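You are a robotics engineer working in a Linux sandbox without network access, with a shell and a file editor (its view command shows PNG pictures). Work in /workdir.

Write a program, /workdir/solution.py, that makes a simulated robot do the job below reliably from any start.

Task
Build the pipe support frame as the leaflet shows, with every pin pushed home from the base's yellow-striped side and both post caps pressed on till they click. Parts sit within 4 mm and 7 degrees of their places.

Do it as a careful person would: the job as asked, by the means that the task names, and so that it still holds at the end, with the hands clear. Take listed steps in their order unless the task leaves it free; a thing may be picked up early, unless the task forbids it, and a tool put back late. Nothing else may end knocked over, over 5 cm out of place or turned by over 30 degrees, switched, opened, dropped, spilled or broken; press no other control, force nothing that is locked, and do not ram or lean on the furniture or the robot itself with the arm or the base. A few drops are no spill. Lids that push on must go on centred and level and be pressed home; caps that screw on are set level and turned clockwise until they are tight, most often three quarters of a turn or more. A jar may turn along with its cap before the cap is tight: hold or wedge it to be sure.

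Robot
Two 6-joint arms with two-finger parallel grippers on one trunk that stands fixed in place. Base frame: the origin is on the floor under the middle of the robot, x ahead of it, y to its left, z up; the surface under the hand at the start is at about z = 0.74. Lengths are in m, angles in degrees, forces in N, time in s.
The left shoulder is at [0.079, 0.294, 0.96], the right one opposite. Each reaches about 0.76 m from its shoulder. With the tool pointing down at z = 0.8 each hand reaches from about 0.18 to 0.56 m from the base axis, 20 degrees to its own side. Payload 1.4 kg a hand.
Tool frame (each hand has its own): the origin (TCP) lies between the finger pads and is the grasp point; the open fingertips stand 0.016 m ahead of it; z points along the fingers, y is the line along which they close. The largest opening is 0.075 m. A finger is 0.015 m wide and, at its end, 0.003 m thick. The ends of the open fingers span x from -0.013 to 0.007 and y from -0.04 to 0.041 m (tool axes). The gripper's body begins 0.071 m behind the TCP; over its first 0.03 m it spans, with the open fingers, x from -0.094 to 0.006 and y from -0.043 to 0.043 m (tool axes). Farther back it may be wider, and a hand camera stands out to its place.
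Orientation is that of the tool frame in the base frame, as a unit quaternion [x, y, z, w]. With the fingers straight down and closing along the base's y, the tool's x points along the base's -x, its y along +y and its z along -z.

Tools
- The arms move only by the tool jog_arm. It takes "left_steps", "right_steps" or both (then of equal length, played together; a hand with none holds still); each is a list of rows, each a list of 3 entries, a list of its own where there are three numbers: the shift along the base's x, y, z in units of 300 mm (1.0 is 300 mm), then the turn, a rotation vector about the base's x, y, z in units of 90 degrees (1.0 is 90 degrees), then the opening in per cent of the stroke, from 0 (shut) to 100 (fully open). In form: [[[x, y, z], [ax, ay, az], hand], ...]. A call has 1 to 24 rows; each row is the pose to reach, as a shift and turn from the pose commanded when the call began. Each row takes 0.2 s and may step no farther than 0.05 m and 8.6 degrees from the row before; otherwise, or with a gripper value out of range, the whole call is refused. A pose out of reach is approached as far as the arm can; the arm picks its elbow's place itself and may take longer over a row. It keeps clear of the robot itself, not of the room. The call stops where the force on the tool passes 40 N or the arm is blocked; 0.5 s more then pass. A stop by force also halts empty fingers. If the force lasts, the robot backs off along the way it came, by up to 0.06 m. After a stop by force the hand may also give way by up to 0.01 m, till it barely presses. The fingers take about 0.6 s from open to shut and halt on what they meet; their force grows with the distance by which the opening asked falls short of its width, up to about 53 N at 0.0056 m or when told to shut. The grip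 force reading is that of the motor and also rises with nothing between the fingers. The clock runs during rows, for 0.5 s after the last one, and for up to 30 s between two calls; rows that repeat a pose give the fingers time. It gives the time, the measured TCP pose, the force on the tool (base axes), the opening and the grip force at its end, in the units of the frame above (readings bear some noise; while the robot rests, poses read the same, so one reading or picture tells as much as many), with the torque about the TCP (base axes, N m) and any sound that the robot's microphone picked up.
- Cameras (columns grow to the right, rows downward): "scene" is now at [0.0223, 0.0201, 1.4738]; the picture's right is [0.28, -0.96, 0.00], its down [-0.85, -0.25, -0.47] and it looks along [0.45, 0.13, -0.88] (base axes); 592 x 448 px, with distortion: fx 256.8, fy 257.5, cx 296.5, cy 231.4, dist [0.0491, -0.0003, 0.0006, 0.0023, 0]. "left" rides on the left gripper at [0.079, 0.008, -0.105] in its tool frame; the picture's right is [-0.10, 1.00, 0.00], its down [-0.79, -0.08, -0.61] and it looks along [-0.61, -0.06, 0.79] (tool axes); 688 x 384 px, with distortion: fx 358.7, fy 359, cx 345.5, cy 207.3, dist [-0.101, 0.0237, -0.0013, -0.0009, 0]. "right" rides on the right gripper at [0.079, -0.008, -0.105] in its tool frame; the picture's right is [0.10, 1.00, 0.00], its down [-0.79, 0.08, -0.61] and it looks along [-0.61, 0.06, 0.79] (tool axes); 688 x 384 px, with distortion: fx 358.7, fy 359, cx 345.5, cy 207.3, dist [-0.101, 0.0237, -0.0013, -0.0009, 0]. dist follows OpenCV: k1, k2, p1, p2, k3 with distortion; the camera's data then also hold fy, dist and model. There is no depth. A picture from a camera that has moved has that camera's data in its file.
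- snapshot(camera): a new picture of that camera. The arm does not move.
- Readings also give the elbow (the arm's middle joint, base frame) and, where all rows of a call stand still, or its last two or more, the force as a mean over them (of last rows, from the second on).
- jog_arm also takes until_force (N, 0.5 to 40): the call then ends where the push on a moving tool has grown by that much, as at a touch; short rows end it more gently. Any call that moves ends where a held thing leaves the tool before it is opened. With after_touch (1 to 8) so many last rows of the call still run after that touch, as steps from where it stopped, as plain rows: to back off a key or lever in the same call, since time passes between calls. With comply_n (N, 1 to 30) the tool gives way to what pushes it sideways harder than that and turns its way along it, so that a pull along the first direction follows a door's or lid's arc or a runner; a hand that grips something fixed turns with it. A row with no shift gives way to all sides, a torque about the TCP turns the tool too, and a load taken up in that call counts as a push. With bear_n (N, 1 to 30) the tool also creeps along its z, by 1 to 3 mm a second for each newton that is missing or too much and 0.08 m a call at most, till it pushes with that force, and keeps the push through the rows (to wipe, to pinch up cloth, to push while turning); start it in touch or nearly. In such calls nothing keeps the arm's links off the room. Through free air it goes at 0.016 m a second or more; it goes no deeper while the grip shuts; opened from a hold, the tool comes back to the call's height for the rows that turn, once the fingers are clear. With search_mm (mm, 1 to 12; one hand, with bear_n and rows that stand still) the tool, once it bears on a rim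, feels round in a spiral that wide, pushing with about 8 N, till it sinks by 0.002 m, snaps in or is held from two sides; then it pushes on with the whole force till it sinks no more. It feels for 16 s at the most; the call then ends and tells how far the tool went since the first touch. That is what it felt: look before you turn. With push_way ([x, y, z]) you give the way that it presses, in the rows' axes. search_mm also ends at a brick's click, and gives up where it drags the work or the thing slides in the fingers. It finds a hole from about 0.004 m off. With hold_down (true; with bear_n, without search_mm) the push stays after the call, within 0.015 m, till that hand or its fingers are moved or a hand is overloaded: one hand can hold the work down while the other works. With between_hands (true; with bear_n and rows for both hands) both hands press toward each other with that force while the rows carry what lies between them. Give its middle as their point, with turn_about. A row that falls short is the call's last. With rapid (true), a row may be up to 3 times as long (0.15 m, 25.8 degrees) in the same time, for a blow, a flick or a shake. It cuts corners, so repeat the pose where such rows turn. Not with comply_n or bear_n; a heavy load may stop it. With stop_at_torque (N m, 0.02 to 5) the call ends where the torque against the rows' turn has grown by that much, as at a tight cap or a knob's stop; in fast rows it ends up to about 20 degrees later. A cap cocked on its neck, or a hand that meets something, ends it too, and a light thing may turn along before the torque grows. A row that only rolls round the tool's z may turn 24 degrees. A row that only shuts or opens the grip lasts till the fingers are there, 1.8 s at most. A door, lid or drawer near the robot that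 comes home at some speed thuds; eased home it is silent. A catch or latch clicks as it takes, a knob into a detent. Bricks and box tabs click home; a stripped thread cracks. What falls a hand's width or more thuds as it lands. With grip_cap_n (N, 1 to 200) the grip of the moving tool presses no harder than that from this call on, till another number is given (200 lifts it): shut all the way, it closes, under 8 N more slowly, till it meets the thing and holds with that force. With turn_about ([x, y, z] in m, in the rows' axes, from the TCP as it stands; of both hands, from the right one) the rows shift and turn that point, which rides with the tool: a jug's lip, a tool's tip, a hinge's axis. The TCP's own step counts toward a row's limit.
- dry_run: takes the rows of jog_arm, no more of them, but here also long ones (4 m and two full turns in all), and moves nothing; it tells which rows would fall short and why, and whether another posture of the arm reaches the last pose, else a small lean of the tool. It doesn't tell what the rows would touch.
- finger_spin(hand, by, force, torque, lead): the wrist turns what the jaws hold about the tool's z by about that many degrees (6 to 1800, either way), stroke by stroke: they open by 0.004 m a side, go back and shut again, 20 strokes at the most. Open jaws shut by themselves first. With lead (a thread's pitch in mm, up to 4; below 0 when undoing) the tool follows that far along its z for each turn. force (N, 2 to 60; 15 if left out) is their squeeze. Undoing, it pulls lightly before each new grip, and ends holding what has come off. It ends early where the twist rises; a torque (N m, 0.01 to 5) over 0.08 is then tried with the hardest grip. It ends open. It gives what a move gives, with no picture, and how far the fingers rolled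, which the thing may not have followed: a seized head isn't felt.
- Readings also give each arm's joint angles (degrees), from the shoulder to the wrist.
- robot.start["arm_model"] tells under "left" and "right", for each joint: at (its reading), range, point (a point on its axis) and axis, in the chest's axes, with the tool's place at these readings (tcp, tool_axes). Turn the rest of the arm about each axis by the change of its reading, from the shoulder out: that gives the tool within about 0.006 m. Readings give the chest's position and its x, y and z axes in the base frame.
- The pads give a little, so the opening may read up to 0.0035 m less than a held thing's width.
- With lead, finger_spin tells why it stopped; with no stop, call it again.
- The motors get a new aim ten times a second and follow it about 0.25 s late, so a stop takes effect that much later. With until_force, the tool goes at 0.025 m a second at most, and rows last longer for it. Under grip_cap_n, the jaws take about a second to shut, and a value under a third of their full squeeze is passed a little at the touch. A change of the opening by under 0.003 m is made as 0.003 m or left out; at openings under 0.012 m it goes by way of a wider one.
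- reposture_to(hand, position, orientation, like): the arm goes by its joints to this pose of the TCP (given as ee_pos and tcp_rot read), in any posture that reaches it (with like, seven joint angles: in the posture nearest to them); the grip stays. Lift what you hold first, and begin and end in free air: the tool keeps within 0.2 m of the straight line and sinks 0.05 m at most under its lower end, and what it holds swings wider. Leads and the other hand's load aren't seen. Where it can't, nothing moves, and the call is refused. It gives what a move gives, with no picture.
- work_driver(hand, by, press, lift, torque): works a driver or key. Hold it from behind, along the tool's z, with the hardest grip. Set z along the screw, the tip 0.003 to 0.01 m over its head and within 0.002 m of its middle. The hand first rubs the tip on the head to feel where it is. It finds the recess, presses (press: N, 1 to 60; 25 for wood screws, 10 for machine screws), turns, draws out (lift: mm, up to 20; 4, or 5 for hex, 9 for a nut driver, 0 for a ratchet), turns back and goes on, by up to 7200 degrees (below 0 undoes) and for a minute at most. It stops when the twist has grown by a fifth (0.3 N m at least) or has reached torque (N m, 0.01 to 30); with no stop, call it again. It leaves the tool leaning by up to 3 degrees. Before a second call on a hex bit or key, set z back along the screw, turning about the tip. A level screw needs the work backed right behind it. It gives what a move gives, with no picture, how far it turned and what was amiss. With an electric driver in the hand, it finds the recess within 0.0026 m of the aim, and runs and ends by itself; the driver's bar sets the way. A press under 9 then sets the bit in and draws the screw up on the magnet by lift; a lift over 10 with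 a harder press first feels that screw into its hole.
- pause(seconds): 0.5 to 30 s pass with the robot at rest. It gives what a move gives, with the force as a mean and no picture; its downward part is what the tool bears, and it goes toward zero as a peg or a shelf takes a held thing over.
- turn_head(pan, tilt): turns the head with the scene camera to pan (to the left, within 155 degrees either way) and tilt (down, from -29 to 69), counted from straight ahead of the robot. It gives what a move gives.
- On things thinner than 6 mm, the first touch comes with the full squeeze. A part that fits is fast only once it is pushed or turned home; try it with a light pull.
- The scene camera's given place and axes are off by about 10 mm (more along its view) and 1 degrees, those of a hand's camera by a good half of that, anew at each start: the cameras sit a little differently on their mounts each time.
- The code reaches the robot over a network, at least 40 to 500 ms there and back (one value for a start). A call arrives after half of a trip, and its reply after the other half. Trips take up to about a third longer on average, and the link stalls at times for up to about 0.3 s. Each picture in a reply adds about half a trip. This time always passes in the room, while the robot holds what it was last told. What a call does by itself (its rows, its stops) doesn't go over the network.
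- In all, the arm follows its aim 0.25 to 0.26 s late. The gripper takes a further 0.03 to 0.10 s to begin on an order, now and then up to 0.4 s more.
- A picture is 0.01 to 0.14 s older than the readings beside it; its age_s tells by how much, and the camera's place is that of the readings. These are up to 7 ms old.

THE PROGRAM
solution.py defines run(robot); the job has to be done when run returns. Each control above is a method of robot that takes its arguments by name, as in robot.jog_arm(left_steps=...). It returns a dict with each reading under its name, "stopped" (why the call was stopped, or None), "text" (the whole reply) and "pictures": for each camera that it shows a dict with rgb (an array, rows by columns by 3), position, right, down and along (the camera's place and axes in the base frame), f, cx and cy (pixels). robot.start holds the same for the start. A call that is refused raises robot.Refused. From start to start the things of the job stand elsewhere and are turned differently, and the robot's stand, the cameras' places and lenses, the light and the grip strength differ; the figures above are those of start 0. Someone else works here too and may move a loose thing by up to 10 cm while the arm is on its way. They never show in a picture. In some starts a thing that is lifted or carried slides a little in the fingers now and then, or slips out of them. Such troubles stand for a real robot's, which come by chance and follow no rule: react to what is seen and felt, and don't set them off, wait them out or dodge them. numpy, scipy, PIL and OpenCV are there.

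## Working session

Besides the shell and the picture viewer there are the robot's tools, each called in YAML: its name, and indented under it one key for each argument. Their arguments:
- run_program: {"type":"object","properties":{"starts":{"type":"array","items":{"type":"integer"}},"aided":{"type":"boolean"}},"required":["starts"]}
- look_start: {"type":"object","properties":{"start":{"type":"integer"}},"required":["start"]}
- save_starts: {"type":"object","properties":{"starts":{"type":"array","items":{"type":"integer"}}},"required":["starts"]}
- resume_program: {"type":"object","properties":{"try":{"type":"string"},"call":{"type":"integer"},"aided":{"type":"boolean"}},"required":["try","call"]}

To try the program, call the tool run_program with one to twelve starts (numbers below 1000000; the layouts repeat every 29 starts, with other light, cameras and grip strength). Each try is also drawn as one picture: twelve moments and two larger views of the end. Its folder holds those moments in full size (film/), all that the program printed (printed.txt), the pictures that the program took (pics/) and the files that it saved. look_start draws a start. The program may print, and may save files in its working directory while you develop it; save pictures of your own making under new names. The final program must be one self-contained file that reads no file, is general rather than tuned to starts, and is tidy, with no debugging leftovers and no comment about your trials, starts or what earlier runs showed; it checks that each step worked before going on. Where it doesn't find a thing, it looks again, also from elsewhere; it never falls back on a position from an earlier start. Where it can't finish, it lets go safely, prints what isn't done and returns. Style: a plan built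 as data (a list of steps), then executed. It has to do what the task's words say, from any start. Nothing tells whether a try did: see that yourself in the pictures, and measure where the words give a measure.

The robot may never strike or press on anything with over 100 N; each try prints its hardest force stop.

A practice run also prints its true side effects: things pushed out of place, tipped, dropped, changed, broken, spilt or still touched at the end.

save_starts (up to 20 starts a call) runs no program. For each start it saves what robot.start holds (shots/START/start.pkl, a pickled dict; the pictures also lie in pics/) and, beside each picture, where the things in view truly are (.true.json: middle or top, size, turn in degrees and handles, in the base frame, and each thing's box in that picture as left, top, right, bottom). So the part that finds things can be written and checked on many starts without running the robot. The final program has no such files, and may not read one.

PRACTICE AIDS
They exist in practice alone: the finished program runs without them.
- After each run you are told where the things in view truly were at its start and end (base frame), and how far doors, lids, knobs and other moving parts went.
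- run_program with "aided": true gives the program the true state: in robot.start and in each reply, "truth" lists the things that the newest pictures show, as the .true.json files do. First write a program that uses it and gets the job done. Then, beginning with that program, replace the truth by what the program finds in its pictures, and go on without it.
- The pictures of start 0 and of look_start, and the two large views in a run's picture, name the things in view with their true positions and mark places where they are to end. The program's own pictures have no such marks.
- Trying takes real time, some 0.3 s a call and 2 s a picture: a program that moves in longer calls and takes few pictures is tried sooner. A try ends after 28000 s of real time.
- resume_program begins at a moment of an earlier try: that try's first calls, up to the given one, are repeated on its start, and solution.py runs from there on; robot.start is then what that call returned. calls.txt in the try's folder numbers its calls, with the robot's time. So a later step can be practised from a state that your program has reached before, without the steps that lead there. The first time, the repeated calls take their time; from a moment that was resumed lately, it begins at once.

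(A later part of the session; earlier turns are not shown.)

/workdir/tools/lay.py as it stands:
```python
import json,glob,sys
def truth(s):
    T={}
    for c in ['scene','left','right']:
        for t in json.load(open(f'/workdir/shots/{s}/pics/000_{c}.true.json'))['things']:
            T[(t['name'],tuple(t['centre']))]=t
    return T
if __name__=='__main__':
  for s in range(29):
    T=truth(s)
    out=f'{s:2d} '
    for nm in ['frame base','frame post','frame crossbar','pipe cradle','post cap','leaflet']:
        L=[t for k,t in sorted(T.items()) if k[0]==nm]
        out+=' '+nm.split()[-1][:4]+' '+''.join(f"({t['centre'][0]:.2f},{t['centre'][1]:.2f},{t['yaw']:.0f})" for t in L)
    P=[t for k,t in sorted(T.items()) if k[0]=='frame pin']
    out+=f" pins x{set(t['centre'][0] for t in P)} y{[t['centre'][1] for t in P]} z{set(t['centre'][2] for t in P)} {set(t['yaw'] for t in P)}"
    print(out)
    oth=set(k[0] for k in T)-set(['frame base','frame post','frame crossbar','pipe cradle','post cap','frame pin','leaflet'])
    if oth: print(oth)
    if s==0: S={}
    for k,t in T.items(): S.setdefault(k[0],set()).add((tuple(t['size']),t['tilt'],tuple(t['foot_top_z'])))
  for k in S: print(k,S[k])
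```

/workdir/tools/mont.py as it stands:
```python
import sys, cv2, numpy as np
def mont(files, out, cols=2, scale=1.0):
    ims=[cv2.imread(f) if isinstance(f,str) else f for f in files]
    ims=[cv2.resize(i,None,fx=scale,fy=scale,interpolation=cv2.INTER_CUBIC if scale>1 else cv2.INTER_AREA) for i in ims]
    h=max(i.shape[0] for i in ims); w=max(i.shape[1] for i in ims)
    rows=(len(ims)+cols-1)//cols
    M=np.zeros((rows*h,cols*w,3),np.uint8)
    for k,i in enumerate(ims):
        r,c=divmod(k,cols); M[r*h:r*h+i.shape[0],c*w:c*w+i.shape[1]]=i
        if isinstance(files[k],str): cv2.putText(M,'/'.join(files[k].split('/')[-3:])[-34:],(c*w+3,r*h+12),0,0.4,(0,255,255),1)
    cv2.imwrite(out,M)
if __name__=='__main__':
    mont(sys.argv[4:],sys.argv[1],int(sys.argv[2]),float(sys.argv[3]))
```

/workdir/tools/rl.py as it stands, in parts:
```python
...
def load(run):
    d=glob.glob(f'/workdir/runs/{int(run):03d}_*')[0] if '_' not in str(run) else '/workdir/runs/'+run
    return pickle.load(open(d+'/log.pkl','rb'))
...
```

```bash
cd /workdir; cat src/78_build.py src/85_plan.py; cat tools/aided.py tools/tail.py
```

```text
# ---------------------------------------------------------------- building the frame

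@dataclass
class Fitting:
    """How a kind of part goes into its place. Lengths are in mm."""
    noses: list         # the points that go in first
    sure: float         # the doubt about them that will do for a try
    pitch: float        # between the spots that are tried when they miss
    enough: float       # how far short of home the part may be let go
    home: float         # how far short of home it may seem to be
    seated: np.ndarray  # how it may lie in its place
    forces: tuple       # the presses (N) that are tried in turn to bring it home


FITTINGS = {
    "post": Fitting([(0, 0, 0)], 1.3, 4, 7, 2.5, spread((0.7, 0.7, 2), (0.8, 0.8, 1.5)), (4, 8)),
    "pin": Fitting([(PIN_TIP, 0, 0)], 0.8, 3, 12, 1.5, spread((3, 0.7, 0.7), (0.1, 1.5, 1.5)), (4, 8, 12)),
    "bar": Fitting([(-POST_X, 0, 0), (POST_X, 0, 0)], 0.5, 1.5, 7, 2, spread((1, 1, 2), (2, 0.7, 0.5)), (4, 8)),
    "cradle": Fitting([(0, 0, 0)], 0.8, 3, 6, 2, spread((1.5, 1, 2), (2, 1, 2)), (4, 8)),
    "cap": Fitting([(0, 0, 0)], 0.6, 1.8, 5.5, 3, spread((1, 1, 2), (2, 2, 2)), (30, 34, 36)),
}
SHOVED = spread((1.5, 1.5, 0.01), (0.01, 0.01, 0.7))
ROCKED = spread((0.2, 0.2, 0.01), (0.3, 0.3, 0.3))
SITES = [(x, y, skew) for x in (0.445, 0.46, 0.43) for y, skew in ((0.03, 8), (0, 8), (0.045, 0), (-0.03, 8), (0.02, 18))]
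EASY = 20
AROUND = [radius * np.array([np.cos(a * DEG), np.sin(a * DEG)])
          for radius, first in ((1, 0), (1.75, 30)) for a in first + np.array([0, 180, 60, 240, 120, 300])]


class Builder(Handler):
    def __init__(self, bench, slots):
        super().__init__(bench)
        self.slots = slots

    @property
    def base(self):
        return self.bench.of_kind("base")[0]

    def goal(self, slot):
        """Where the slot truly is, going by the parts that lead to it."""
        place = slot.place
        leaders = [self.belief.means[leader.part] for leader in slot.led_by]
        if len(leaders) == 1:
            place = leaders[0] @ inverse(slot.led_by[0].place) @ place
        elif leaders:
            left, right = (apply(leader, POST_LENGTH * MM * EZ) for leader in leaders)
            turn = np.arctan2(*(right - left)[1::-1])
            place = pose((*(left + right)[:2] / 2, place[2, 3]), EZ * turn)
        return self.bench.place(self.base) @ place

    def way(self, slot):
        return self.bench.place(self.base)[:3, :3] @ slot.way

    def leaders(self, slot):
        return [leader.part for leader in slot.led_by] or [self.base]

    # ------------------------------------------------------------ getting ready

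    def ease(self, place):
        """What the hardest places would cost the hands with the base standing at place; inf if one is out of reach."""
        loose = [thing for thing in self.bench.things if thing.loose]
        standing, total = [(place, self.base.shape.bulk)], 0
        if self.bench.gap_to_fixtures(self.base, place) < 0.01:
            return np.inf
        for slot in self.slots:
            goal, grips = place @ slot.place, GRIPS[slot.kind]
            if slot.kind != "cap" and np.isfinite(total):
                obstacles = self.bench.obstacles(but=[self.base, *loose], more=standing)
                total += min((put_costs(arm, grips, goal @ grips.twins, place[:3, :3] @ slot.way, slot.travel, obstacles,
                                        grips.costs < 1.8) + grips.costs[:, None]).min() for arm in self.bench.arms)
            standing.append((goal, SHAPES[slot.kind].bulk))
        return total

    def choose_site(self):
        """The pose (x, y, yaw) in which the frame is best built: the base's own, if that will do."""
        place = self.bench.place(self.base)
        here = np.array([*place[:2, 3], heading(place)])
        if abs(wrap(here[2] + 90)) < 30 and self.ease(place) < EASY:
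            return here
        middle = np.mean([self.bench.place(rack)[1, 3] for rack in self.bench.of_kind("rack")])
        side, rated = np.sign(middle), []
        for x, y, skew in SITES:
            site = np.array([x, middle + side * y, -90 - side * skew])
            rated.append((self.ease(flat_pose(*site)), site))
            if rated[-1][0] < EASY:
                break
        cost, site = min(rated, key=lambda pair: pair[0])
        if np.isinf(cost):
            raise Setback("there is no room to build")
        return site

    def set_up_base(self):
        """Brings the base's striped side round to the robot, with free room about it."""
        site = self.choose_site()
        mover, self.work_area = Mover(self.bench, self.base), [(flat_pose(*site), WORK_AREA)]
        hauls = mover.plan(site) if gap(self.bench.place(self.base), flat_pose(*site))[0] > MM else []
        if hauls:
            self.clear(mover.swept(hauls))
        for haul in hauls:
            mover.haul(haul)
        distance, angle = gap(self.bench.place(self.base), flat_pose(*site))
        if distance > 0.012 or angle > 5:
            raise Setback("the base hasn't reached its place")

    # ------------------------------------------------------------ bringing a part

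    def costs_at(self, slot, but):
        """What each arm's holds cost if they are to bring a part into the slot, by hold and twin."""
        grips = GRIPS[slot.kind]
        return {arm: put_costs(arm, grips, self.goal(slot) @ grips.twins, self.way(slot), slot.travel,
                               self.bench.obstacles(arm, but, arms=False), grips.every) for arm in self.bench.arms}

    def best_grasp(self, slot, parts, costs, but=()):
        later = {arm: cost.min(axis=1) for arm, cost in costs.items()}
        grasps = filter(None, (self.choose(part, later, but=but) for part in parts))
        return min(grasps, key=lambda g: g.cost + 3 * gap(self.bench.place(g.part), self.goal(slot))[0], default=None)

    def room_for(self, slot, arm, hold, costs):
        """The boxes that the hand and its load pass through at the slot."""
        grips = GRIPS[slot.kind]
        goal = self.goal(slot) @ grips.twins[costs[arm][hold].argmin()]
        tools = put_sweeps(goal[None], self.way(slot), slot.travel, grips.holds[[hold]])[0, 0]
        return arm.swept(tools) + [(tool @ inverse(grips.holds[hold]), SHAPES[slot.kind].bulk) for tool in tools]

    def fetch(self, slot):
        """Takes up a part for the slot; gives the arm that holds it. If need be it makes room, or lays the part anew."""
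        for _ in range(6):
            parts = [part for part in self.bench.of_kind(slot.kind) if part.loose]
            if not parts:
                raise Setback(f"no {slot.kind} is to be seen")
            costs = self.costs_at(slot, parts)
            if grasp := self.best_grasp(slot, parts, costs):
                self.take(grasp)
                return grasp.arm
            others = [part for part in self.bench.things if part.loose and part.kind != slot.kind]
            ideal = self.costs_at(slot, parts + others)
            if grasp := self.best_grasp(slot, parts, ideal, others):
                room = self.room_for(slot, grasp.arm, grasp.hold, ideal) + grasp.arm.swept(self.approach(grasp))
                self.clear(room, parts)
            else:
                self.lay_anew(parts, {arm: cost.min(axis=1) for arm, cost in ideal.items()})
        raise Setback(f"no {slot.kind} can be taken")

    def tool_for(self, arm, slot, twin, short):
        """The tool's pose with its load short of home by so many m."""
        return pose(-self.way(slot) * short) @ self.goal(slot) @ twin @ inverse(self.belief.means[arm.load])

    def best_twin(self, arm, slot):
        twins, hold = GRIPS[slot.kind].twins, inverse(self.belief.means[arm.load])
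        sweeps = put_sweeps(self.goal(slot) @ twins, self.way(slot), slot.travel, hold[None])[0]
        cost = arm.rate(sweeps, self.bench.obstacles(arm, arms=False), arm.width + 8, least=0)
        if np.isinf(cost.min()):
            raise Setback(f"the {slot.kind} sits badly in the fingers")
        return twins[(cost + 0.3 * np.abs(sweeps[:, 0, 2, 1])).argmin()]

    # ------------------------------------------------------------ putting it in

    def misfits(self, arm, slot):
        """For each nose of the load, the guess of how it stands to the nearest part that it is to meet."""
        found = []
        for nose in FITTINGS[slot.kind].noses:
            here = self.bench.guess(arm.load) @ pose(np.array(nose) * MM)
            leader = min(self.leaders(slot), key=lambda part: gap(self.bench.place(part), here.mean)[0])
            there = self.bench.guess(leader)
            found.append((there @ (inverse(there.mean) @ here.mean)).inverse() @ here)
        return found

    def doubts_at_mouth(self, arm, slot):
        across = np.eye(6)
        along = self.bench.place(arm.load)[:3, :3].T @ self.way(slot)
        across[:3, :3] -= 0.7 * np.outer(along, along)
        return [size_of(across @ self.belief.doubt(guess) @ across.T) for guess in self.misfits(arm, slot)]

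    def watch(self, eyes, arm, slot):
        """A look at the load and at what it is to meet; gives whether the load sits as it did."""
        pictures = [self.bench.snap(eye) for eye in eyes]
        for picture in pictures:
            for thing in dict.fromkeys([self.base, *self.leaders(slot)]):
                self.bench.measure(picture, thing)
        return self.check_load(arm, pictures)

    def line_up(self, arm, slot, twin, wary):
        """Holds the load just before the slot's mouth, with the other hand's camera helping where need be."""
        helper, fitting = self.bench.other(arm), FITTINGS[slot.kind]
        wary |= not self.watch([arm], arm, slot)
        arm.settle(self.tool_for(arm, slot, twin, slot.travel + 9 * MM), 1.5)
        wary |= not self.watch([arm], arm, slot)
        for _ in range(2):
            doubts = self.doubts_at_mouth(arm, slot)
            if max(doubts) < fitting.sure * MM and not wary:
                break
            point = apply(self.bench.place(arm.load), np.array(fitting.noses[np.argmax(doubts)]) * MM)
            later = arm.bodies(arm.solve(self.tool_for(arm, slot, twin, 0)))
            view = self.bench.best_view(helper, point, [arm.load, *self.leaders(slot)], self.misfits(arm, slot), later)
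            if view is None:
                break
            helper.opening = STROKE
            helper.travel(view)
            wary = not self.watch([helper, arm], arm, slot)

    def feed(self, arm, slot):
        """Slides the load in, and tries a little aside or aslant where it is held up; gives how far short it stays."""
        fitting, way = FITTINGS[slot.kind], self.way(slot)
        twin = self.best_twin(arm, slot)
        arm.travel(self.tool_for(arm, slot, twin, slot.travel + HOVER))
        across = np.linalg.svd(way[None])[2][1:]
        mouth = slot.travel - np.arange(-0.5, 10, 2.5) * MM
        marks = np.r_[mouth[mouth > 0], beads(max(mouth[-1], 0), 0, 0.007)[1:], -np.arange(2, 8, 2) * MM]
        asides, slants, aside, slant = iter(AROUND), itertools.cycle(AROUND), np.zeros(2), np.zeros(2)
        for attempt in range(len(AROUND) + 2):
            self.line_up(arm, slot, twin, attempt > 0)
            noses = apply(self.belief.means[arm.load], np.array(fitting.noses) * MM)
            pivot = pose(apply(self.tool_for(arm, slot, twin, slot.travel), noses.mean(axis=0)))
            change = pivot @ pose(aside @ across * fitting.pitch * MM, slant @ across * 2.5 * DEG) @ inverse(pivot)
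            goal, along = change @ self.tool_for(arm, slot, twin, 0), change[:3, :3] @ way
            arm.run_up(goal, along, slot.travel + 2.5 * MM)
            arm.retreat = pose(-along * (slot.travel + HOVER)) @ goal
            short = arm.probe(goal, along, marks, noses)
            if short < fitting.enough * MM:
                return short
            arm.back_out()
            self.loosen_load(arm, GRIPPED)
            for leader in slot.led_by:
                self.belief.loosen(leader.part, ROCKED)
            if attempt and short > slot.travel - 0.014:
                aside = next(asides)
            elif attempt:
                slant = next(slants)
        raise Setback(f"the {slot.kind} doesn't go in")

    def mount(self, slot):
        """Fills a slot and makes sure that the part is home."""
        if not slot.part:
            arm = self.fetch(slot)
            self.bench.clicked = False
            short = self.feed(arm, slot)
            self.bench.other(arm).park()
            arm.set_grip(arm.width + 9)
            slot.part, arm.retreat = arm.load, None
            place = inverse(self.bench.place(self.base)) @ self.goal(slot)
            self.bench.put(slot.part, self.base, pose(-slot.way * max(short, 0)) @ place, FITTINGS[slot.kind].seated)
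            self.belief.loosen(self.base, SHOVED)
            arm.withdraw()
        self.secure(slot)

    # ------------------------------------------------------------ making sure

    def inspect(self, slot):
        """Looks at the part in a slot; gives how far it is short of home, aside (both in mm), and turned (degrees)."""
        part, seated = slot.part, FITTINGS[slot.kind].seated
        point = self.bench.place(part)[:3, 3] + (0.12 * EZ if slot.kind == "post" else 0)
        near, far = sorted(self.bench.arms, key=lambda arm: np.linalg.norm(arm.tool[:3, 3] - point))
        for arm in (near, near, far, near):
            self.bench.other(arm).park()
            view = self.bench.best_view(arm, point, [part, self.base, *self.leaders(slot)], [self.belief[part]])
            if view is not None:
                arm.opening = STROKE
                arm.travel(view)
                if self.bench.look(arm, part, 6 * seated, dict.fromkeys([self.base, *self.leaders(slot)])):
                    off = step_between(self.goal(slot), self.bench.place(part))
                    way = slot.place[:3, :3].T @ slot.way
                    return -off[:3] @ way / MM, np.linalg.norm(np.cross(off[:3], way)) / MM, np.linalg.norm(off[3:]) / DEG
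        raise Setback(f"the {slot.name} isn't to be seen")

    def press(self, slot, force):
        """Pushes a part towards home with the fingertips, no harder than force."""
        part, pushes, way = slot.part, PUSHES[slot.kind], self.way(slot)
        place = self.bench.place(part)
        short = max((self.goal(slot) - place)[:3, 3] @ way, 0)
        homes = pose(way * short) @ place @ pushes.twins
        options = []
        for arm in self.bench.arms:
            costs = put_costs(arm, pushes, homes, way, short + 5 * MM, self.bench.obstacles(arm, [part], arms=False), pushes.every)
            costs += pushes.costs[:, None] + np.linalg.norm(arm.tool[:3, 3] - place[:3, 3])
            options.append((costs.min(), arm, *np.unravel_index(costs.argmin(), costs.shape)))
        cost, arm, hold, twin = min(options, key=lambda option: option[0])
        if np.isinf(cost):
            raise Setback(f"no finger reaches the {slot.name}")
        goal = homes[twin] @ pushes.holds[hold]
        self.bench.other(arm).park()
        arm.set_grip(pushes.widths[hold])
        arm.travel(pose(-way * (short + 5 * MM + HOVER)) @ goal)
        arm.retreat = arm.tool
        arm.run_up(goal, way, short + 5 * MM)
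        short = arm.probe(goal, way, np.arange(short + 2 * MM, -0.012, -2.5 * MM), [FINGERTIP])
        touch = pose(-way * short) @ goal
        for push in np.arange(4, 1.8 * force, 4):
            felt = arm.push(arm.lean(touch, apply(touch, FINGERTIP), push * way), way)
            if self.bench.clicked or min(push, felt) >= force or gap(arm.tool, touch)[0] > (4 + 0.35 * push) * MM:
                break
        arm.swing(arm.solve(touch), touching=True, rows=3)
        arm.back_out()
        self.bench.put(part, self.base, inverse(self.bench.place(self.base)) @ pose(-way * max(short, 0)) @ self.goal(slot),
                       FITTINGS[slot.kind].seated)
        self.belief.loosen(self.base, SHOVED)

    def secure(self, slot):
        """Inspects a part and presses it till it is home; one that sits wrong is left to be taken up again."""
        for force in (*FITTINGS[slot.kind].forces, None):
            short, aside, turned = self.inspect(slot)
            if slot.kind in ("cradle", "cap") and not self.bench.clicked and (aside > 2.8 or turned > 6 or short > 7):
                self.bench.put(slot.part, None, self.bench.place(slot.part), spread(1, 1))
                slot.part = None
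                raise Setback(f"the {slot.name} sits askew")
            if short < (FITTINGS[slot.kind].home if force else 3) and turned < 6 and (self.bench.clicked or slot.kind != "cap"):
                return
            if force:
                self.press(slot, force)
        raise Setback(f"the {slot.name} isn't home")

    def calibrate(self):
        """Lets each hand's camera look at the bench from unlike postures, which shows the flaws of its arm."""
        for arm in self.bench.arms:
            self.bench.other(arm).park()
            rack = max(self.bench.of_kind("rack"), key=lambda thing: arm.side * self.bench.place(thing)[1, 3])
            visited = []
            for target in (self.base, self.base, rack, self.base, rack, self.base):
                tools = self.bench.viewpoints(arm, self.bench.place(target)[:3, 3], (0.3, 0.38))
                joints = arm.solve(tools)
                if visited:
                    novelty = np.linalg.norm(joints[:, None] - visited, axis=2).min(axis=1)
                else:
                    novelty = -np.linalg.norm(joints - arm.joints, axis=1)
                arm.travel(tools[novelty.argmax()])
                visited.append(arm.joints)
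                picture = self.bench.snap(arm)
                if len(visited) < 3:
                    self.bench.measure_hand(picture)
                if self.bench.measure(picture, target):
                    for thing in self.bench.things:
                        if thing is not target and thing.kind != "leaflet":
                            self.bench.measure(picture, thing)
        self.bench.caution = 1

    def let_go(self):
        """Frees both hands, puts down what they hold, and parks them."""
        for arm in self.bench.arms:
            if arm.load and arm.width < 8:
                self.bench.lose(arm.load)
            if not arm.load and arm.opening < arm.width:
                arm.set_grip(arm.width + 12)
            if arm.retreat is not None:
                arm.back_out()
        for arm in sorted(self.bench.arms, key=lambda arm: bool(arm.load)):
            if arm.load:
                self.unload(arm)
            if not arm.parked:
                arm.withdraw()
                arm.park()


# ---------------------------------------------------------------- the plan

@dataclass
class Step:
    name: str
    action: object
    tries: int = 5


def make_plan(builder, surveyor):
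    return [Step("find the parts", surveyor.first_look),
            Step("calibrate the arms", builder.calibrate),
            Step("set the base up with its striped side to the robot", builder.set_up_base, 8),
            *(Step(f"fit the {slot.name}", partial(builder.mount, slot)) for slot in builder.slots),
            *(Step(f"check the {slot.name}", partial(builder.mount, slot)) for slot in builder.slots
              if slot.kind in ("pin", "cradle")),
            Step("clear the hands", builder.let_go)]


def attempt(step, recover, setbacks):
    """Carries a step out, starting afresh after each setback; gives whether it is done."""
    for count in range(step.tries):
        try:
            if count:
                recover()
            step.action()
            return True
        except setbacks as why:
            print(f"{step.name}: {why}")
    return False


def run(robot):
    bench = Bench(robot)
    builder, surveyor = Builder(bench, leaflet_slots()), Surveyor(bench)
    plan, setbacks = make_plan(builder, surveyor), (Setback, robot.Refused)

    def recover():
        builder.let_go()
        surveyor.look_round()

    for index, step in enumerate(plan):
        if not attempt(step, recover, setbacks):
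            attempt(Step("let go", builder.let_go, 3), lambda: None, setbacks)
            print("Not done: " + "; ".join(step.name for step in plan[index:]))
            return
    print("The frame is built.")
def aided_put(bench,T,rng):
    for th in [t for t in bench.things if t.loose]: bench.lose(th)
    placed=[(t.kind,apply(bench.place(t),EZ*MID[t.kind])) for t in bench.things if t.kind in MID]
    for t in T:
        k=KIND.get(t['name'])
        if k=='base' and bench.of_kind('base'):
            b=bench.of_kind('base')[0]
            if gap(bench.place(b),true_pose(t))[0]>.015: bench.put(b,None,true_pose(t),spread((5,5,0.3),(0.1,0.1,3)))
        elif k and not any(k==a and np.linalg.norm(p-t['centre'])<.02 for a,p in placed):
            n=0 if k=='pin' else 1; P=true_pose(t); P=pose(P[:3,3])@pose(n*np.r_[rng.normal(size=2)*0.003,0],EZ*n*rng.normal()*2*DEG)@pose(-P[:3,3])@P
            bench.put(Thing(k),None,P,in_axes(P,spread((5,5,0.3),(0.1,0.1,3))))
        if t['name']=='leaflet' and not bench.of_kind('leaflet'):
            bench.put(Thing('leaflet'),None,pose((*t['centre'][:2],TABLE),EZ*(t['yaw']+90)*DEG)@shift(-0.0965)@spin(EY,LEAFLET_LEAN),spread(5,1))
    if not bench.of_kind('rack'):
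        P=np.array([bench.place(p)[:3,3] for p in bench.of_kind('pin')]); c0=np.median(P[P[:,1]<0],axis=0)*[1,1,0]+[0,.3,TABLE]
        for s in(1,-1):
            c=c0+[0,.3*s,0]
            bench.put(Thing('rack'),None,pose(c),spread((5,5,0.3),(0.1,0.1,1)))
            bench.put(Thing('holder'),None,pose(c+[0.13,-s*0.066,0]),spread((8,8,0.3),(0.1,0.1,1)))
        bench.keep_out=[(np.eye(4),np.array([((0,1),(c0[1]+.53,1),(.74,.8))]))]
        bench.bare=lambda p:(p[...,0]>c0[0]-.21)&(p[...,1]>c0[1]-.44)&(p[...,1]<c0[1]+.5)
LEAF=[]
def look_round(self):
    self.bench.robot.turn_head(pan=0,tilt=58); self.bench.snap(); aided_put(self.bench,LEAF[:1]+CALLS[-1][2]['truth'],np.random.default_rng(1))
def first_look(self):
    bench=self.bench
    for arm in bench.arms: arm.glide(shift(z=max(0,0.99-arm.tool[2,3]))@arm.tool); arm.swing(arm.solve(arm.parking))
    for pan,tilt in((22,62),(-22,62),(0,45)): bench.robot.turn_head(pan=pan,tilt=tilt); bench.snap(); LEAF.extend(t for t in CALLS[-1][2]['truth'] if t['name']=='leaflet' and t['centre'][1]<.45)
    look_round(self)
    for arm in bench.arms: bench.lenses[arm.name]=Picture(bench.robot.start['pictures'][arm.name],arm)
Surveyor.first_look=first_look; Surveyor.look_round=look_round


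# ---- development only
import pickle, time, traceback, zlib
np.set_printoptions(precision=2, suppress=True, linewidth=200)
KIND={'frame base':'base','frame post':'post','frame crossbar':'bar','frame pin':'pin','pipe cradle':'cradle','post cap':'cap'}
CALLS=[]; NOTES=[]; FITS=[]; BENCH=[]; EYES={}
def note(*a): NOTES.append(f'[{len(CALLS)}] '+' '.join(str(x) for x in a))
class Logged:
    def __init__(s,robot): s.robot=robot; s.start=robot.start; s.Refused=robot.Refused
    def __getattr__(s,name):
        def call(**kw):
            r=getattr(s.robot,name)(**kw); CALLS.append((name,kw,r))
            extra=[l for l in r['text'].split('\n') if any(w in l for w in ('heard','stopped','reach','thud','left the'))and not l.startswith('stops so far')]
            if extra: note('!!',extra)
            if name=='snapshot' and 'truth' in r and BENCH: compare(r['truth'])
            return r
        return call
def true_pose(t):
    k=KIND[t['name']]; h={'pin':0,'base':.0285,'post':.095,'bar':.015,'cradle':.015,'cap':.0115}[k]
    P=pose(t['centre'])@spin(EZ,t['yaw'])
    if k=='pin': return P@spin(EZ,90)@spin(EY,t['tilt']-90)
    return P@spin(EX,t['tilt'])@shift(z=-h)
MID={'pin':0,'base':.0285,'post':.095,'bar':.015,'cradle':.015,'cap':.0115}
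LAST={}
def compare(T):
    b=BENCH[0]
    for arm in b.arms:
        if arm.load:
            P=b.place(arm.load)@shift(z=MID[arm.load.kind]); c=[t for t in T if KIND.get(t['name'])==arm.load.kind]
            if c:
                t=min(c,key=lambda t:np.linalg.norm(t['centre']-P[:3,3]))
                ax=P[:3,0 if arm.load.kind=='pin' else 2]
                note('     truth-belief',arm.load.kind,((t['centre']-P[:3,3])/MM).round(0),'tilt',t['tilt'],round(np.degrees(np.arccos(ax[2])),1),'yaw',t['yaw'],round(heading(P)-90*(arm.load.kind=='pin'),1))
def mmdeg(s): return np.r_[s[:3]/MM,s[3:]/DEG].round(1)
_match=Bench.match
def match(self,picture,thing,slack=0):
    eye=self.eye(picture); prior=(eye.inverse()@self.guess(thing)).mean
    f=_match(self,picture,thing,slack); EYES[picture.call]=eye.mean
    if f.points>=12:
        FITS.append(dict(call=picture.call,kind=thing.kind,prior=prior,place=f.place,support=f.support,points=f.points,surprise=f.surprise,wide=np.ndim(slack)>0,held=isinstance(thing.parent,Arm),eye=picture.arm and picture.arm.name,blockers=[(p,[x.corners for x in so],m) for p,so,m in picture.blockers]))
        if not np.ndim(slack): note('   fit',picture.call+1,picture.arm and picture.arm.name,thing.kind,'held' if isinstance(thing.parent,Arm) else '',f'n{f.points} sup {f.support:.2f} sur {f.surprise:.1f}',mmdeg(step_between(prior,f.place)))
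    return f
Bench.match=match
_snap=Bench.snap
def snap(self,arm=None):
    p=_snap(self,arm); p.call=len(CALLS)-1; return p
Bench.snap=snap
_follow=Bench.follow
def follow(self,pictures,thing,slack):
    a=self.belief.means[thing]; m=_follow(self,pictures,thing,slack)
    if m: note('  MOVED',thing.kind,mmdeg(step_between(a,self.belief.means[thing])))
    return m
Bench.follow=follow
def traced(cls,name,show=lambda *a:'',after=None):
    old=getattr(cls,name)
    def new(self,*a,**k):
        if show: note(name,show(self,*a))
        r=old(self,*a,**k)
        if after: note(' ',name,'->',after(self,r,*a))
        return r
    setattr(cls,name,new)
xyz=lambda g:g[:3,3].round(3).tolist()
traced(Arm,'travel',lambda s,g:f'{s.name} {xyz(g)}')
traced(Arm,'probe',None,lambda s,r,g,w,*a:f'short {r/MM:.1f} side {(np.cross((g-s.tool)[:3,3],w)/MM).round(1)}')
traced(Arm,'lean',None,lambda s,r,t,p,f:f'{np.linalg.norm(f):.0f} N read {r[s.name+"_wrist_force"]} off {mmdeg(step_between(t,s.tool))}')
traced(Handler,'take',lambda s,g:f'{g.arm.name} {g.part.kind} cost {g.cost:.1f} hold {g.hold} {(GRIPS[g.part.kind].holds[g.hold]@pose(PAD))[:3,3]*1000} lean {np.degrees(np.arccos(-GRIPS[g.part.kind].holds[g.hold][2,2])):.0f} twin {g.twin} cant {g.cant} way {g.way}')
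traced(Handler,'set_down',lambda s,a,p:f'{a.load.kind} {xyz(p)}')
traced(Builder,'mount',lambda s,sl:'======== '+sl.name)
traced(Builder,'inspect',None,lambda s,r,sl:f'{sl.name} {np.round(r,1)}')
traced(Builder,'doubts_at_mouth',None,lambda s,r,*a:np.round(np.array(r)/MM,2))
traced(Builder,'ease',None,lambda s,r,p:f'{xyz(p)} {heading(p):.0f} {r:.1f}')
traced(Mover,'haul',lambda s,h:f'======== {xyz(h.path[0])} {heading(h.path[0]):.0f} to {xyz(h.path[-1])} {heading(h.path[-1]):.0f}',lambda s,r,h:f'{xyz(s.bench.place(s.base))} {heading(s.bench.place(s.base)):.1f}')
traced(Mover,'felt',None,lambda s,r,h:r.round(3).tolist())
_print=print
SAID=[]
def print(*a):
    note('PRINT',*a); t=' '.join(map(str,a)).replace(' up with its striped side to the robot','')[:85]
    if (t not in SAID and len(SAID)<6) or t.startswith(('Not','The')): _print(f'[{len(CALLS)}]',t)
    SAID.append(t)
_init=Bench.__init__
def init(self,robot): _init(self,robot); BENCH.append(self)
Bench.__init__=init
def dump():
    for n,k,r in CALLS:
        for p in r.get('pictures',{}).values():
            if n!='snapshot': p.pop('rgb',None)
    pickle.dump(dict(calls=CALLS,fits=FITS,eyes=EYES),open('log.pkl','wb')); open('notes.txt','w').write('\n'.join(NOTES)+'\n')
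_run=run
def run(robot):
    t0=time.process_time()
    try: _run(Logged(robot))
    except Exception: note(traceback.format_exc()); _print(traceback.format_exc()[-600:])
    finally: _print('cpu',round(time.process_time()-t0),'calls',len(CALLS)); dump()
BUILDER=[]; DUMPS=[0]
_binit=Builder.__init__
def binit(self,*a): _binit(self,*a); BUILDER.append(self)
Builder.__init__=binit
class _P(pickle.Pickler):
    def persistent_id(s,o):
        if isinstance(o,Shape): return ([k for k,v in SHAPES.items() if v is o]+[None])[0] and 'S:'+[k for k,v in SHAPES.items() if v is o][0]
        if isinstance(o,Logged): return 'robot'
        if isinstance(o,type) and o.__name__ in globals() and globals()[o.__name__] is o and o.__module__==Arm.__module__: return 'C:'+o.__name__
        if type(o).__name__=='function' and o.__name__=='<lambda>': return 'lambda'
_sinit=Setback.__init__
def sinit(self,*a):
    Exception.__init__(self,*a)
    if DUMPS[0]<8 and BUILDER:
        import sys
        DUMPS[0]+=1; loc={k:v for k,v in sys._getframe(1).f_locals.items() if not callable(v)}
        try: _P(open(f'state_{len(CALLS)}.pkl','wb')).dump((BUILDER[0],loc))
        except Exception as e: note('dump failed',e)
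Setback.__init__=sinit
```

```bash
cd /workdir; cat tools/rl.py tools/dev.py tools/build.sh tools/py; ls runs | tr '\n' ' '; du -sh runs; tools/py tools/lay.py | head -40
```

```text
import sys,pickle,glob,numpy as np
sys.path.insert(0,'/workdir/tools')
from dev import *
np.set_printoptions(precision=1,suppress=True,linewidth=200)
def load(run):
    d=glob.glob(f'/workdir/runs/{int(run):03d}_*')[0] if '_' not in str(run) else '/workdir/runs/'+run
    return pickle.load(open(d+'/log.pkl','rb'))
def rd(r,n): return pose(r[n+'_ee_pos'],Rotation.from_quat(r[n+'_tcp_rot']).as_matrix())
import dev
class _U(pickle.Unpickler):
    def persistent_load(s,i):
        if i.startswith('S:'): return SHAPES[i[2:]]
        if i.startswith('C:'): return getattr(dev,i[2:])
        return (lambda p:np.ones(p.shape[:-1],bool)) if i=='lambda' else None
def state(run,n): return _U(open(f'/workdir/runs/{run}/state_{n}.pkl','rb')).load()
def plan_view(bench,extra=(),pts=(),name='a'):
    S=900; im=np.full((int(.85*S),int(1.5*S),3),255,np.uint8); px=lambda p:np.c_[(.75-p[:,1])*S,(.9-p[:,0])*S].astype(np.int32)
    def dr(bodies,col,t=1):
        for P,bulk in bodies:
            for b in bulk: cv2.polylines(im,[cv2.convexHull(px(apply(P,list(itertools.product(*b)))))],True,col,t)
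    dr(extra,(200,200,255)); dr([(np.eye(4),ROOM[:1])]+bench.keep_out,(150,150,150)); dr(bench.bodies(bench.things),(0,0,0),2)
    for p in pts: cv2.circle(im,tuple(px(np.array([p]))[0].tolist()),3,(0,160,0),-1)
    cv2.imwrite(f'/workdir/view/{name}.png',cv2.resize(im,None,fx=.7,fy=.7,interpolation=cv2.INTER_AREA))
def fresh(b):
    for a in b.bench.arms: a.parking=shift(0.16,0.5*a.side,1.0)@tool_turn(60*a.side,10)
    return b
import glob,sys,os
sys.path.insert(0,'/workdir/tools')
import lg, kin
from mont import mont
for _f in sorted(glob.glob('/workdir/src/[0-8]*.py')): exec(compile(open(_f).read(),_f,'exec'))
np.set_printoptions(precision=2,suppress=True,linewidth=170)
def tpose(t):
    z={'frame pin':t['centre'][2]}.get(t['name'],t['foot_top_z'][0])
    return pose((*t['centre'][:2],z),EZ*t['yaw']*DEG)
def draw(pic,items,scale=3,crop=True,pad=25,size=None,flip=True):
    im=cv2.resize(pic.rgb[:,:,::-1],None,fx=scale,fy=scale,interpolation=cv2.INTER_CUBIC)
    im=(255*(im/255.)**0.8).astype(np.uint8); allp=[]
    for k,(shape,place) in enumerate(items):
        o=Outline(pic,shape,place); allp.append(o.pixels)
        for p in o.pixels: cv2.circle(im,tuple(int(round(v)) for v in ((p+.5)*scale-.5)*8),8 if scale>=2 else 4,[(0,255,0),(255,0,255),(0,255,255),(255,255,0)][k%4],-1,cv2.LINE_AA,3)
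    A=np.vstack(allp) if allp else []
    if crop and len(A):
        lo=np.maximum(A.min(0)-pad,0)*scale; hi=(A.max(0)+pad)*scale
        im=im[int(lo[1]):int(hi[1]),int(lo[0]):int(hi[0])]
    if size: 
        s=min(size[0]/im.shape[1],size[1]/im.shape[0]); im=cv2.resize(im,None,fx=s,fy=s,interpolation=cv2.INTER_AREA)
    return im[::-1,::-1].copy() if flip else im
def mmdeg(s): return np.r_[s[:3]/MM,s[3:]/DEG]
#!/bin/bash
cat /workdir/src/[0-9]*.py "$@" > /workdir/solution.py
#!/bin/bash
export OMP_NUM_THREADS=1 OPENBLAS_NUM_THREADS=1 PYTHONPATH=/workdir/tools:$PYTHONPATH
exec python3 "$@"
002_start1 004_start0 005_start8 006_start26 006_start37 006_start8 007_start8 008_start8 009_start26 010_start13 011_start29 012_start42 013_start29 013_start30 013_start33 014_start29 014_start31 014_start36 014_start38 014_start39 014_start40 014_start43 2.4G	runs
 0  base (0.40,0.11,-85) post (0.28,0.05,-22)(0.61,0.33,-10) cros (0.19,-0.17,-87)(0.22,0.39,-92) crad (0.49,-0.28,135)(0.50,0.01,-98) cap (0.29,-0.07,92)(0.51,0.41,144) leaf (0.69,0.05,-99) pins x{0.338} y[-0.272, -0.22, -0.168, 0.328, 0.38, 0.432] z{0.763} {-90.0}
 1  base (0.42,-0.11,-158) post (0.43,0.08,35)(0.61,-0.36,147) cros (0.27,-0.38,-90)(0.28,0.24,-98) crad (0.54,-0.42,120)(0.54,0.37,-119) cap (0.33,0.04,132)(0.61,-0.42,115) leaf  pins x{0.388} y[-0.422, -0.37, -0.318, 0.178, 0.23, 0.282] z{0.763} {-90.0}
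 2  base (0.40,-0.06,-172) post (0.26,0.17,101)(0.48,-0.46,26) cros (0.28,-0.39,-103)(0.43,0.08,-167) crad (0.50,0.42,-54)(0.68,-0.27,26) cap (0.40,-0.21,180)(0.58,0.27,-116) leaf  pins x{0.388} y[-0.422, -0.37, -0.318, 0.178, 0.23, 0.282] z{0.763} {-90.0}
{'lock bolt'}
 3  base (0.40,-0.06,-177) post (0.41,0.11,-54)(0.50,-0.39,-138) cros (0.21,-0.32,-90)(0.21,0.24,-104) crad (0.56,0.39,43)(0.63,-0.38,155) cap (0.51,-0.16,118)(0.60,0.21,120) leaf  pins x{0.338} y[-0.422, -0.37, -0.318, 0.178, 0.23, 0.282] z{0.763} {-90.0}
{'lock bolt'}
 4  base (0.45,0.02,-125) post (0.43,0.20,171)(0.47,-0.16,65) cros (0.25,-0.20,-97)(0.26,0.22,-85) crad (0.47,-0.40,-113)(0.59,0.35,-30) cap (0.31,-0.37,-152)(0.51,0.36,-25) leaf (0.70,0.07,-88) pins x{0.388} y[-0.322, -0.27, -0.218, 0.278, 0.33, 0.382] z{0.763} {-90.0}
 5  base (0.37,0.04,-88) post (0.25,-0.05,22)(0.51,-0.06,-84) cros (0.21,0.31,-82)(0.21,-0.23,-84) crad (0.48,0.44,-131)(0.60,-0.36,-59) cap (0.44,-0.30,160)(0.58,0.38,32) leaf (0.69,0.11,-96) pins x{0.338} y[-0.322, -0.27, -0.218, 0.278, 0.33, 0.382] z{0.763} {-90.0}
 6  base (0.43,-0.08,-99) post (0.55,0.02,37)(0.55,-0.19,140) cros (0.25,0.10,-99)(0.26,-0.36,-74) crad (0.44,-0.49,2)(0.54,0.28,2) cap (0.61,-0.36,-89)(0.61,0.16,178) leaf  pins x{0.388} y[-0.422, -0.37, -0.318, 0.178, 0.23, 0.282] z{0.763} {-90.0}
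 7  base (0.50,0.01,134) post (0.52,0.47,145)(0.58,-0.34,106) cros (0.29,0.29,-92)(0.41,-0.18,179) crad (0.54,-0.43,56)(0.62,0.38,131) cap (0.41,0.43,152)(0.59,-0.18,-49) leaf  pins x{0.438} y[-0.372, -0.32, -0.268, 0.228, 0.28, 0.332] z{0.763} {-90.0}
 8  base (0.36,-0.01,-107) post (0.58,-0.38,105)(0.63,0.23,-159) cros (0.22,-0.31,-79)(0.22,0.29,-79) crad (0.43,0.47,-161)(0.48,-0.42,-145) cap (0.32,0.40,-83)(0.46,-0.34,93) leaf (0.63,-0.12,-89) pins x{0.338} y[-0.372, -0.32, -0.268, 0.228, 0.28, 0.332] z{0.763} {-90.0}
 9  base (0.35,0.08,-15) post (0.43,0.42,-177)(0.64,-0.37,165) cros (0.21,-0.26,-84)(0.23,0.31,-90) crad (0.45,-0.30,18)(0.49,0.43,-114) cap (0.31,-0.07,-167)(0.54,0.25,113) leaf (0.64,-0.01,-87) pins x{0.338} y[-0.322, -0.27, -0.218, 0.278, 0.33, 0.382] z{0.763} {-90.0}
10  base (0.39,-0.07,31) post (0.36,-0.25,-86)(0.63,0.18,-11) cros (0.24,-0.38,-87)(0.28,0.23,-94) crad (0.35,-0.48,-135)(0.59,0.33,13) cap (0.59,0.42,-31)(0.62,-0.47,-134) leaf  pins x{0.388} y[-0.422, -0.37, -0.318, 0.178, 0.23, 0.282] z{0.763} {-90.0}
{'lock bolt'}
11  base (0.51,0.09,88) post (0.49,-0.09,81)(0.65,0.33,115) cros (0.29,-0.18,-100)(0.29,0.31,-91) crad (0.53,0.36,103)(0.68,-0.33,97) cap (0.32,0.49,106)(0.43,-0.13,171) leaf (0.71,-0.00,-89) pins x{0.388} y[-0.322, -0.27, -0.218, 0.278, 0.33, 0.382] z{0.763} {-90.0}
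12  base (0.40,0.00,102) post (0.43,0.39,-130)(0.52,-0.01,98) cros (0.22,-0.32,-86)(0.24,0.23,-80) crad (0.52,0.30,40)(0.62,-0.21,-18) cap (0.52,0.17,61)(0.59,-0.35,-52) leaf (0.68,0.05,-95) pins x{0.338} y[-0.372, -0.32, -0.268, 0.228, 0.28, 0.332] z{0.763} {-90.0}
13  base (0.44,0.10,-94) post (0.55,-0.30,-105)(0.55,0.20,-130) cros (0.27,-0.23,-96)(0.28,0.33,-85) crad (0.59,0.47,144)(0.63,-0.29,135) cap (0.35,0.55,169)(0.53,-0.07,-96) leaf  pins x{0.388} y[-0.272, -0.22, -0.168, 0.328, 0.38, 0.432] z{0.763} {-90.0}
14  base (0.57,-0.05,-98) post (0.41,-0.11,67)(0.67,0.25,-106) cros (0.34,0.11,-96)(0.38,-0.38,-81) crad (0.38,0.36,-9)(0.43,-0.22,-168) cap (0.57,0.21,-150)(0.58,-0.24,59) leaf  pins x{0.488} y[-0.422, -0.37, -0.318, 0.178, 0.23, 0.282] z{0.763} {-90.0}
{'lock bolt'}
15  base (0.38,-0.11,-92) post (0.38,0.31,61)(0.63,-0.36,179) cros (0.21,0.25,-79)(0.23,-0.25,-88) crad (0.23,-0.49,-105)(0.63,0.23,138) cap (0.48,-0.48,150)(0.59,0.36,-99) leaf  pins x{0.306, 0.338} y[0.282, -0.422, -0.37, -0.318, 0.178, 0.23] z{0.758, 0.763} {-93.0, -90.0}
{'lock bolt'}
16  base (0.46,-0.01,88) post (0.35,0.06,-59)(0.63,-0.36,-45) cros (0.24,0.25,-89)(0.34,-0.14,79) crad (0.59,-0.42,-66)(0.63,0.26,-107) cap (0.49,-0.39,-140)(0.55,0.33,132) leaf (0.69,-0.10,-86) pins x{0.388} y[-0.422, -0.37, -0.318, 0.178, 0.23, 0.282] z{0.763} {-90.0}
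17  base (0.48,0.08,-86) post (0.38,0.12,-180)(0.59,-0.20,46) cros (0.21,0.41,-91)(0.23,-0.18,-84) crad (0.23,-0.34,11)(0.49,0.44,40) cap (0.27,0.00,-116)(0.54,0.52,-169) leaf (0.68,0.13,-97) pins x{0.338} y[-0.272, -0.22, -0.168, 0.328, 0.38, 0.432] z{0.763} {-90.0}
18  base (0.57,-0.01,-92) post (0.42,-0.15,77)(0.70,0.30,107) cros (0.33,0.34,86)(0.34,-0.27,-94) crad (0.41,0.05,-148)(0.63,-0.35,-81) cap (0.43,0.42,-108)(0.70,-0.34,-6) leaf  pins x{0.438} y[-0.372, -0.32, -0.268, 0.228, 0.28, 0.332] z{0.763} {-90.0}
19  base (0.44,0.02,-89) post (0.32,-0.10,124)(0.53,0.14,-18) cros (0.25,0.23,-89)(0.27,-0.27,-79) crad (0.32,0.11,180)(0.47,-0.35,77) cap (0.36,0.21,-127)(0.59,-0.34,14) leaf (0.73,0.14,-88) pins x{0.388} y[-0.322, -0.27, -0.218, 0.278, 0.33, 0.382] z{0.763} {-90.0}
20  base (0.37,-0.03,-100) post (0.22,-0.14,23)(0.51,0.33,-128) cros (0.22,-0.32,-93)(0.24,0.22,-94) crad (0.43,0.17,-123)(0.51,-0.15,-62) cap (0.32,-0.46,129)(0.49,0.08,9) leaf (0.67,0.00,-87) pins x{0.338} y[-0.372, -0.32, -0.268, 0.228, 0.28, 0.332] z{0.763} {-90.0}
21  base (0.41,0.09,-91) post (0.28,0.04,-105)(0.41,0.51,-59) cros (0.29,-0.24,-84)(0.29,0.39,-88) crad (0.54,0.21,-40)(0.55,0.02,173) cap (0.52,-0.34,50)(0.57,0.48,7) leaf (0.74,0.13,-85) pins x{0.388} y[-0.272, -0.22, -0.168, 0.328, 0.38, 0.432] z{0.763} {-90.0}
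22  base (0.45,-0.04,104) post (0.49,0.36,61)(0.63,-0.39,115) cros (0.24,0.18,-93)(0.29,-0.31,-80) crad (0.35,0.15,58)(0.48,-0.35,79) cap (0.46,0.16,82)(0.58,-0.17,86) leaf (0.73,-0.09,-95) pins x{0.388} y[-0.372, -0.32, -0.268, 0.228, 0.28, 0.332] z{0.763} {-90.0}
23  base (0.37,0.01,-104) post (0.51,-0.07,56)(0.57,-0.39,146) cros (0.21,-0.24,-93)(0.22,0.16,-96) crad (0.48,0.35,40)(0.58,-0.31,-123) cap (0.38,-0.20,-83)(0.60,0.39,-36) leaf (0.67,0.03,-85) pins x{0.338} y[-0.372, -0.32, -0.268, 0.228, 0.28, 0.332] z{0.763} {-90.0}
24  base (0.36,-0.08,-179) post (0.39,-0.19,-19)(0.59,0.34,-33) cros (0.22,0.19,-107)(0.22,-0.31,-94) crad (0.33,-0.18,-2)(0.40,0.05,-165) cap (0.36,0.14,177)(0.55,-0.43,173) leaf (0.64,-0.03,-95) pins x{0.338} y[-0.372, -0.32, -0.268, 0.228, 0.28, 0.332] z{0.763} {-90.0}
25  base (0.41,-0.01,-98) post (0.30,0.06,137)(0.59,0.27,-175) cros (0.20,0.28,-99)(0.23,-0.30,94) crad (0.23,0.10,-54)(0.42,-0.42,97) cap (0.34,-0.20,-72)(0.57,0.33,-1) leaf (0.64,-0.10,-88) pins x{0.338} y[-0.372, -0.32, -0.268, 0.228, 0.28, 0.332] z{0.763} {-90.0}
26  base (0.38,0.03,-86) post (0.61,0.33,-19)(0.65,-0.23,-3) cros (0.28,-0.28,-100)(0.28,0.32,-93) crad (0.63,-0.29,176)(0.67,0.33,-91) cap (0.55,-0.34,34)(0.57,0.01,1) leaf  pins x{0.388} y[-0.322, -0.27, -0.218, 0.278, 0.33, 0.382] z{0.763} {-90.0}
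27  base (0.53,0.06,-77) post (0.40,0.07,-45)(0.52,0.42,-166) cros (0.31,0.36,-99)(0.34,-0.20,82) crad (0.47,0.25,108)(0.60,-0.31,-48) cap (0.42,-0.33,-86)(0.65,0.44,-125) leaf  pins x{0.438} y[-0.272, -0.22, -0.168, 0.328, 0.38, 0.432] z{0.763} {-90.0}
{'lock bolt'}
28  base (0.45,-0.05,-87) post (0.34,-0.18,-74)(0.53,0.38,81) cros (0.20,-0.32,-96)(0.22,0.15,-83) crad (0.20,0.39,143)(0.33,-0.06,-5) cap (0.35,0.46,-109)(0.50,-0.33,-3) leaf (0.67,0.09,-84) pins x{0.338} y[-0.372, -0.32, -0.268, 0.228, 0.28, 0.332] z{0.763} {-90.0}
frame base {((0.28, 0.11, 0.057), 0, (0.74, 0.797))}
frame post {((0.03, 0.03, 0.19), 90, (0.746, 0.776)), ((0.03, 0.03, 0.19), 0, (0.74, 0.93)), ((0.03, 0.03, 0.19), 59, (0.738, 0.861))}
frame pin {((0.018, 0.018, 0.084), 90, (0.754, 0.772)), ((0.018, 0.018, 0.084), 75, (0.737, 0.78))}
frame crossbar {((0.24, 0.04, 0.03), 0, (0.74, 0.77))}
pipe cradle {((0.044, 0.039, 0.03), 0, (0.74, 0.77))}
```

```bash
cd /workdir; cat > /tmp/v1.py <<'EOF'
from rl import *
ims=[]
for run in ('014_start39','014_start43','014_start29','014_start38'):
    L=load(run); S=[r['pictures']['scene']['rgb'] for n,k,r in L['calls'] if n=='snapshot' and k['camera']=='scene']
    ims.append(S[3])
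im=np.vstack([np.hstack(ims[:2]),np.hstack(ims[2:])])
cv2.imwrite('view/a.png',cv2.resize(im[:,:,::-1],None,fx=1.25,fy=1.25,interpolation=cv2.INTER_CUBIC))
EOF
tools/py /tmp/v1.py
```

```text
(no output)
```

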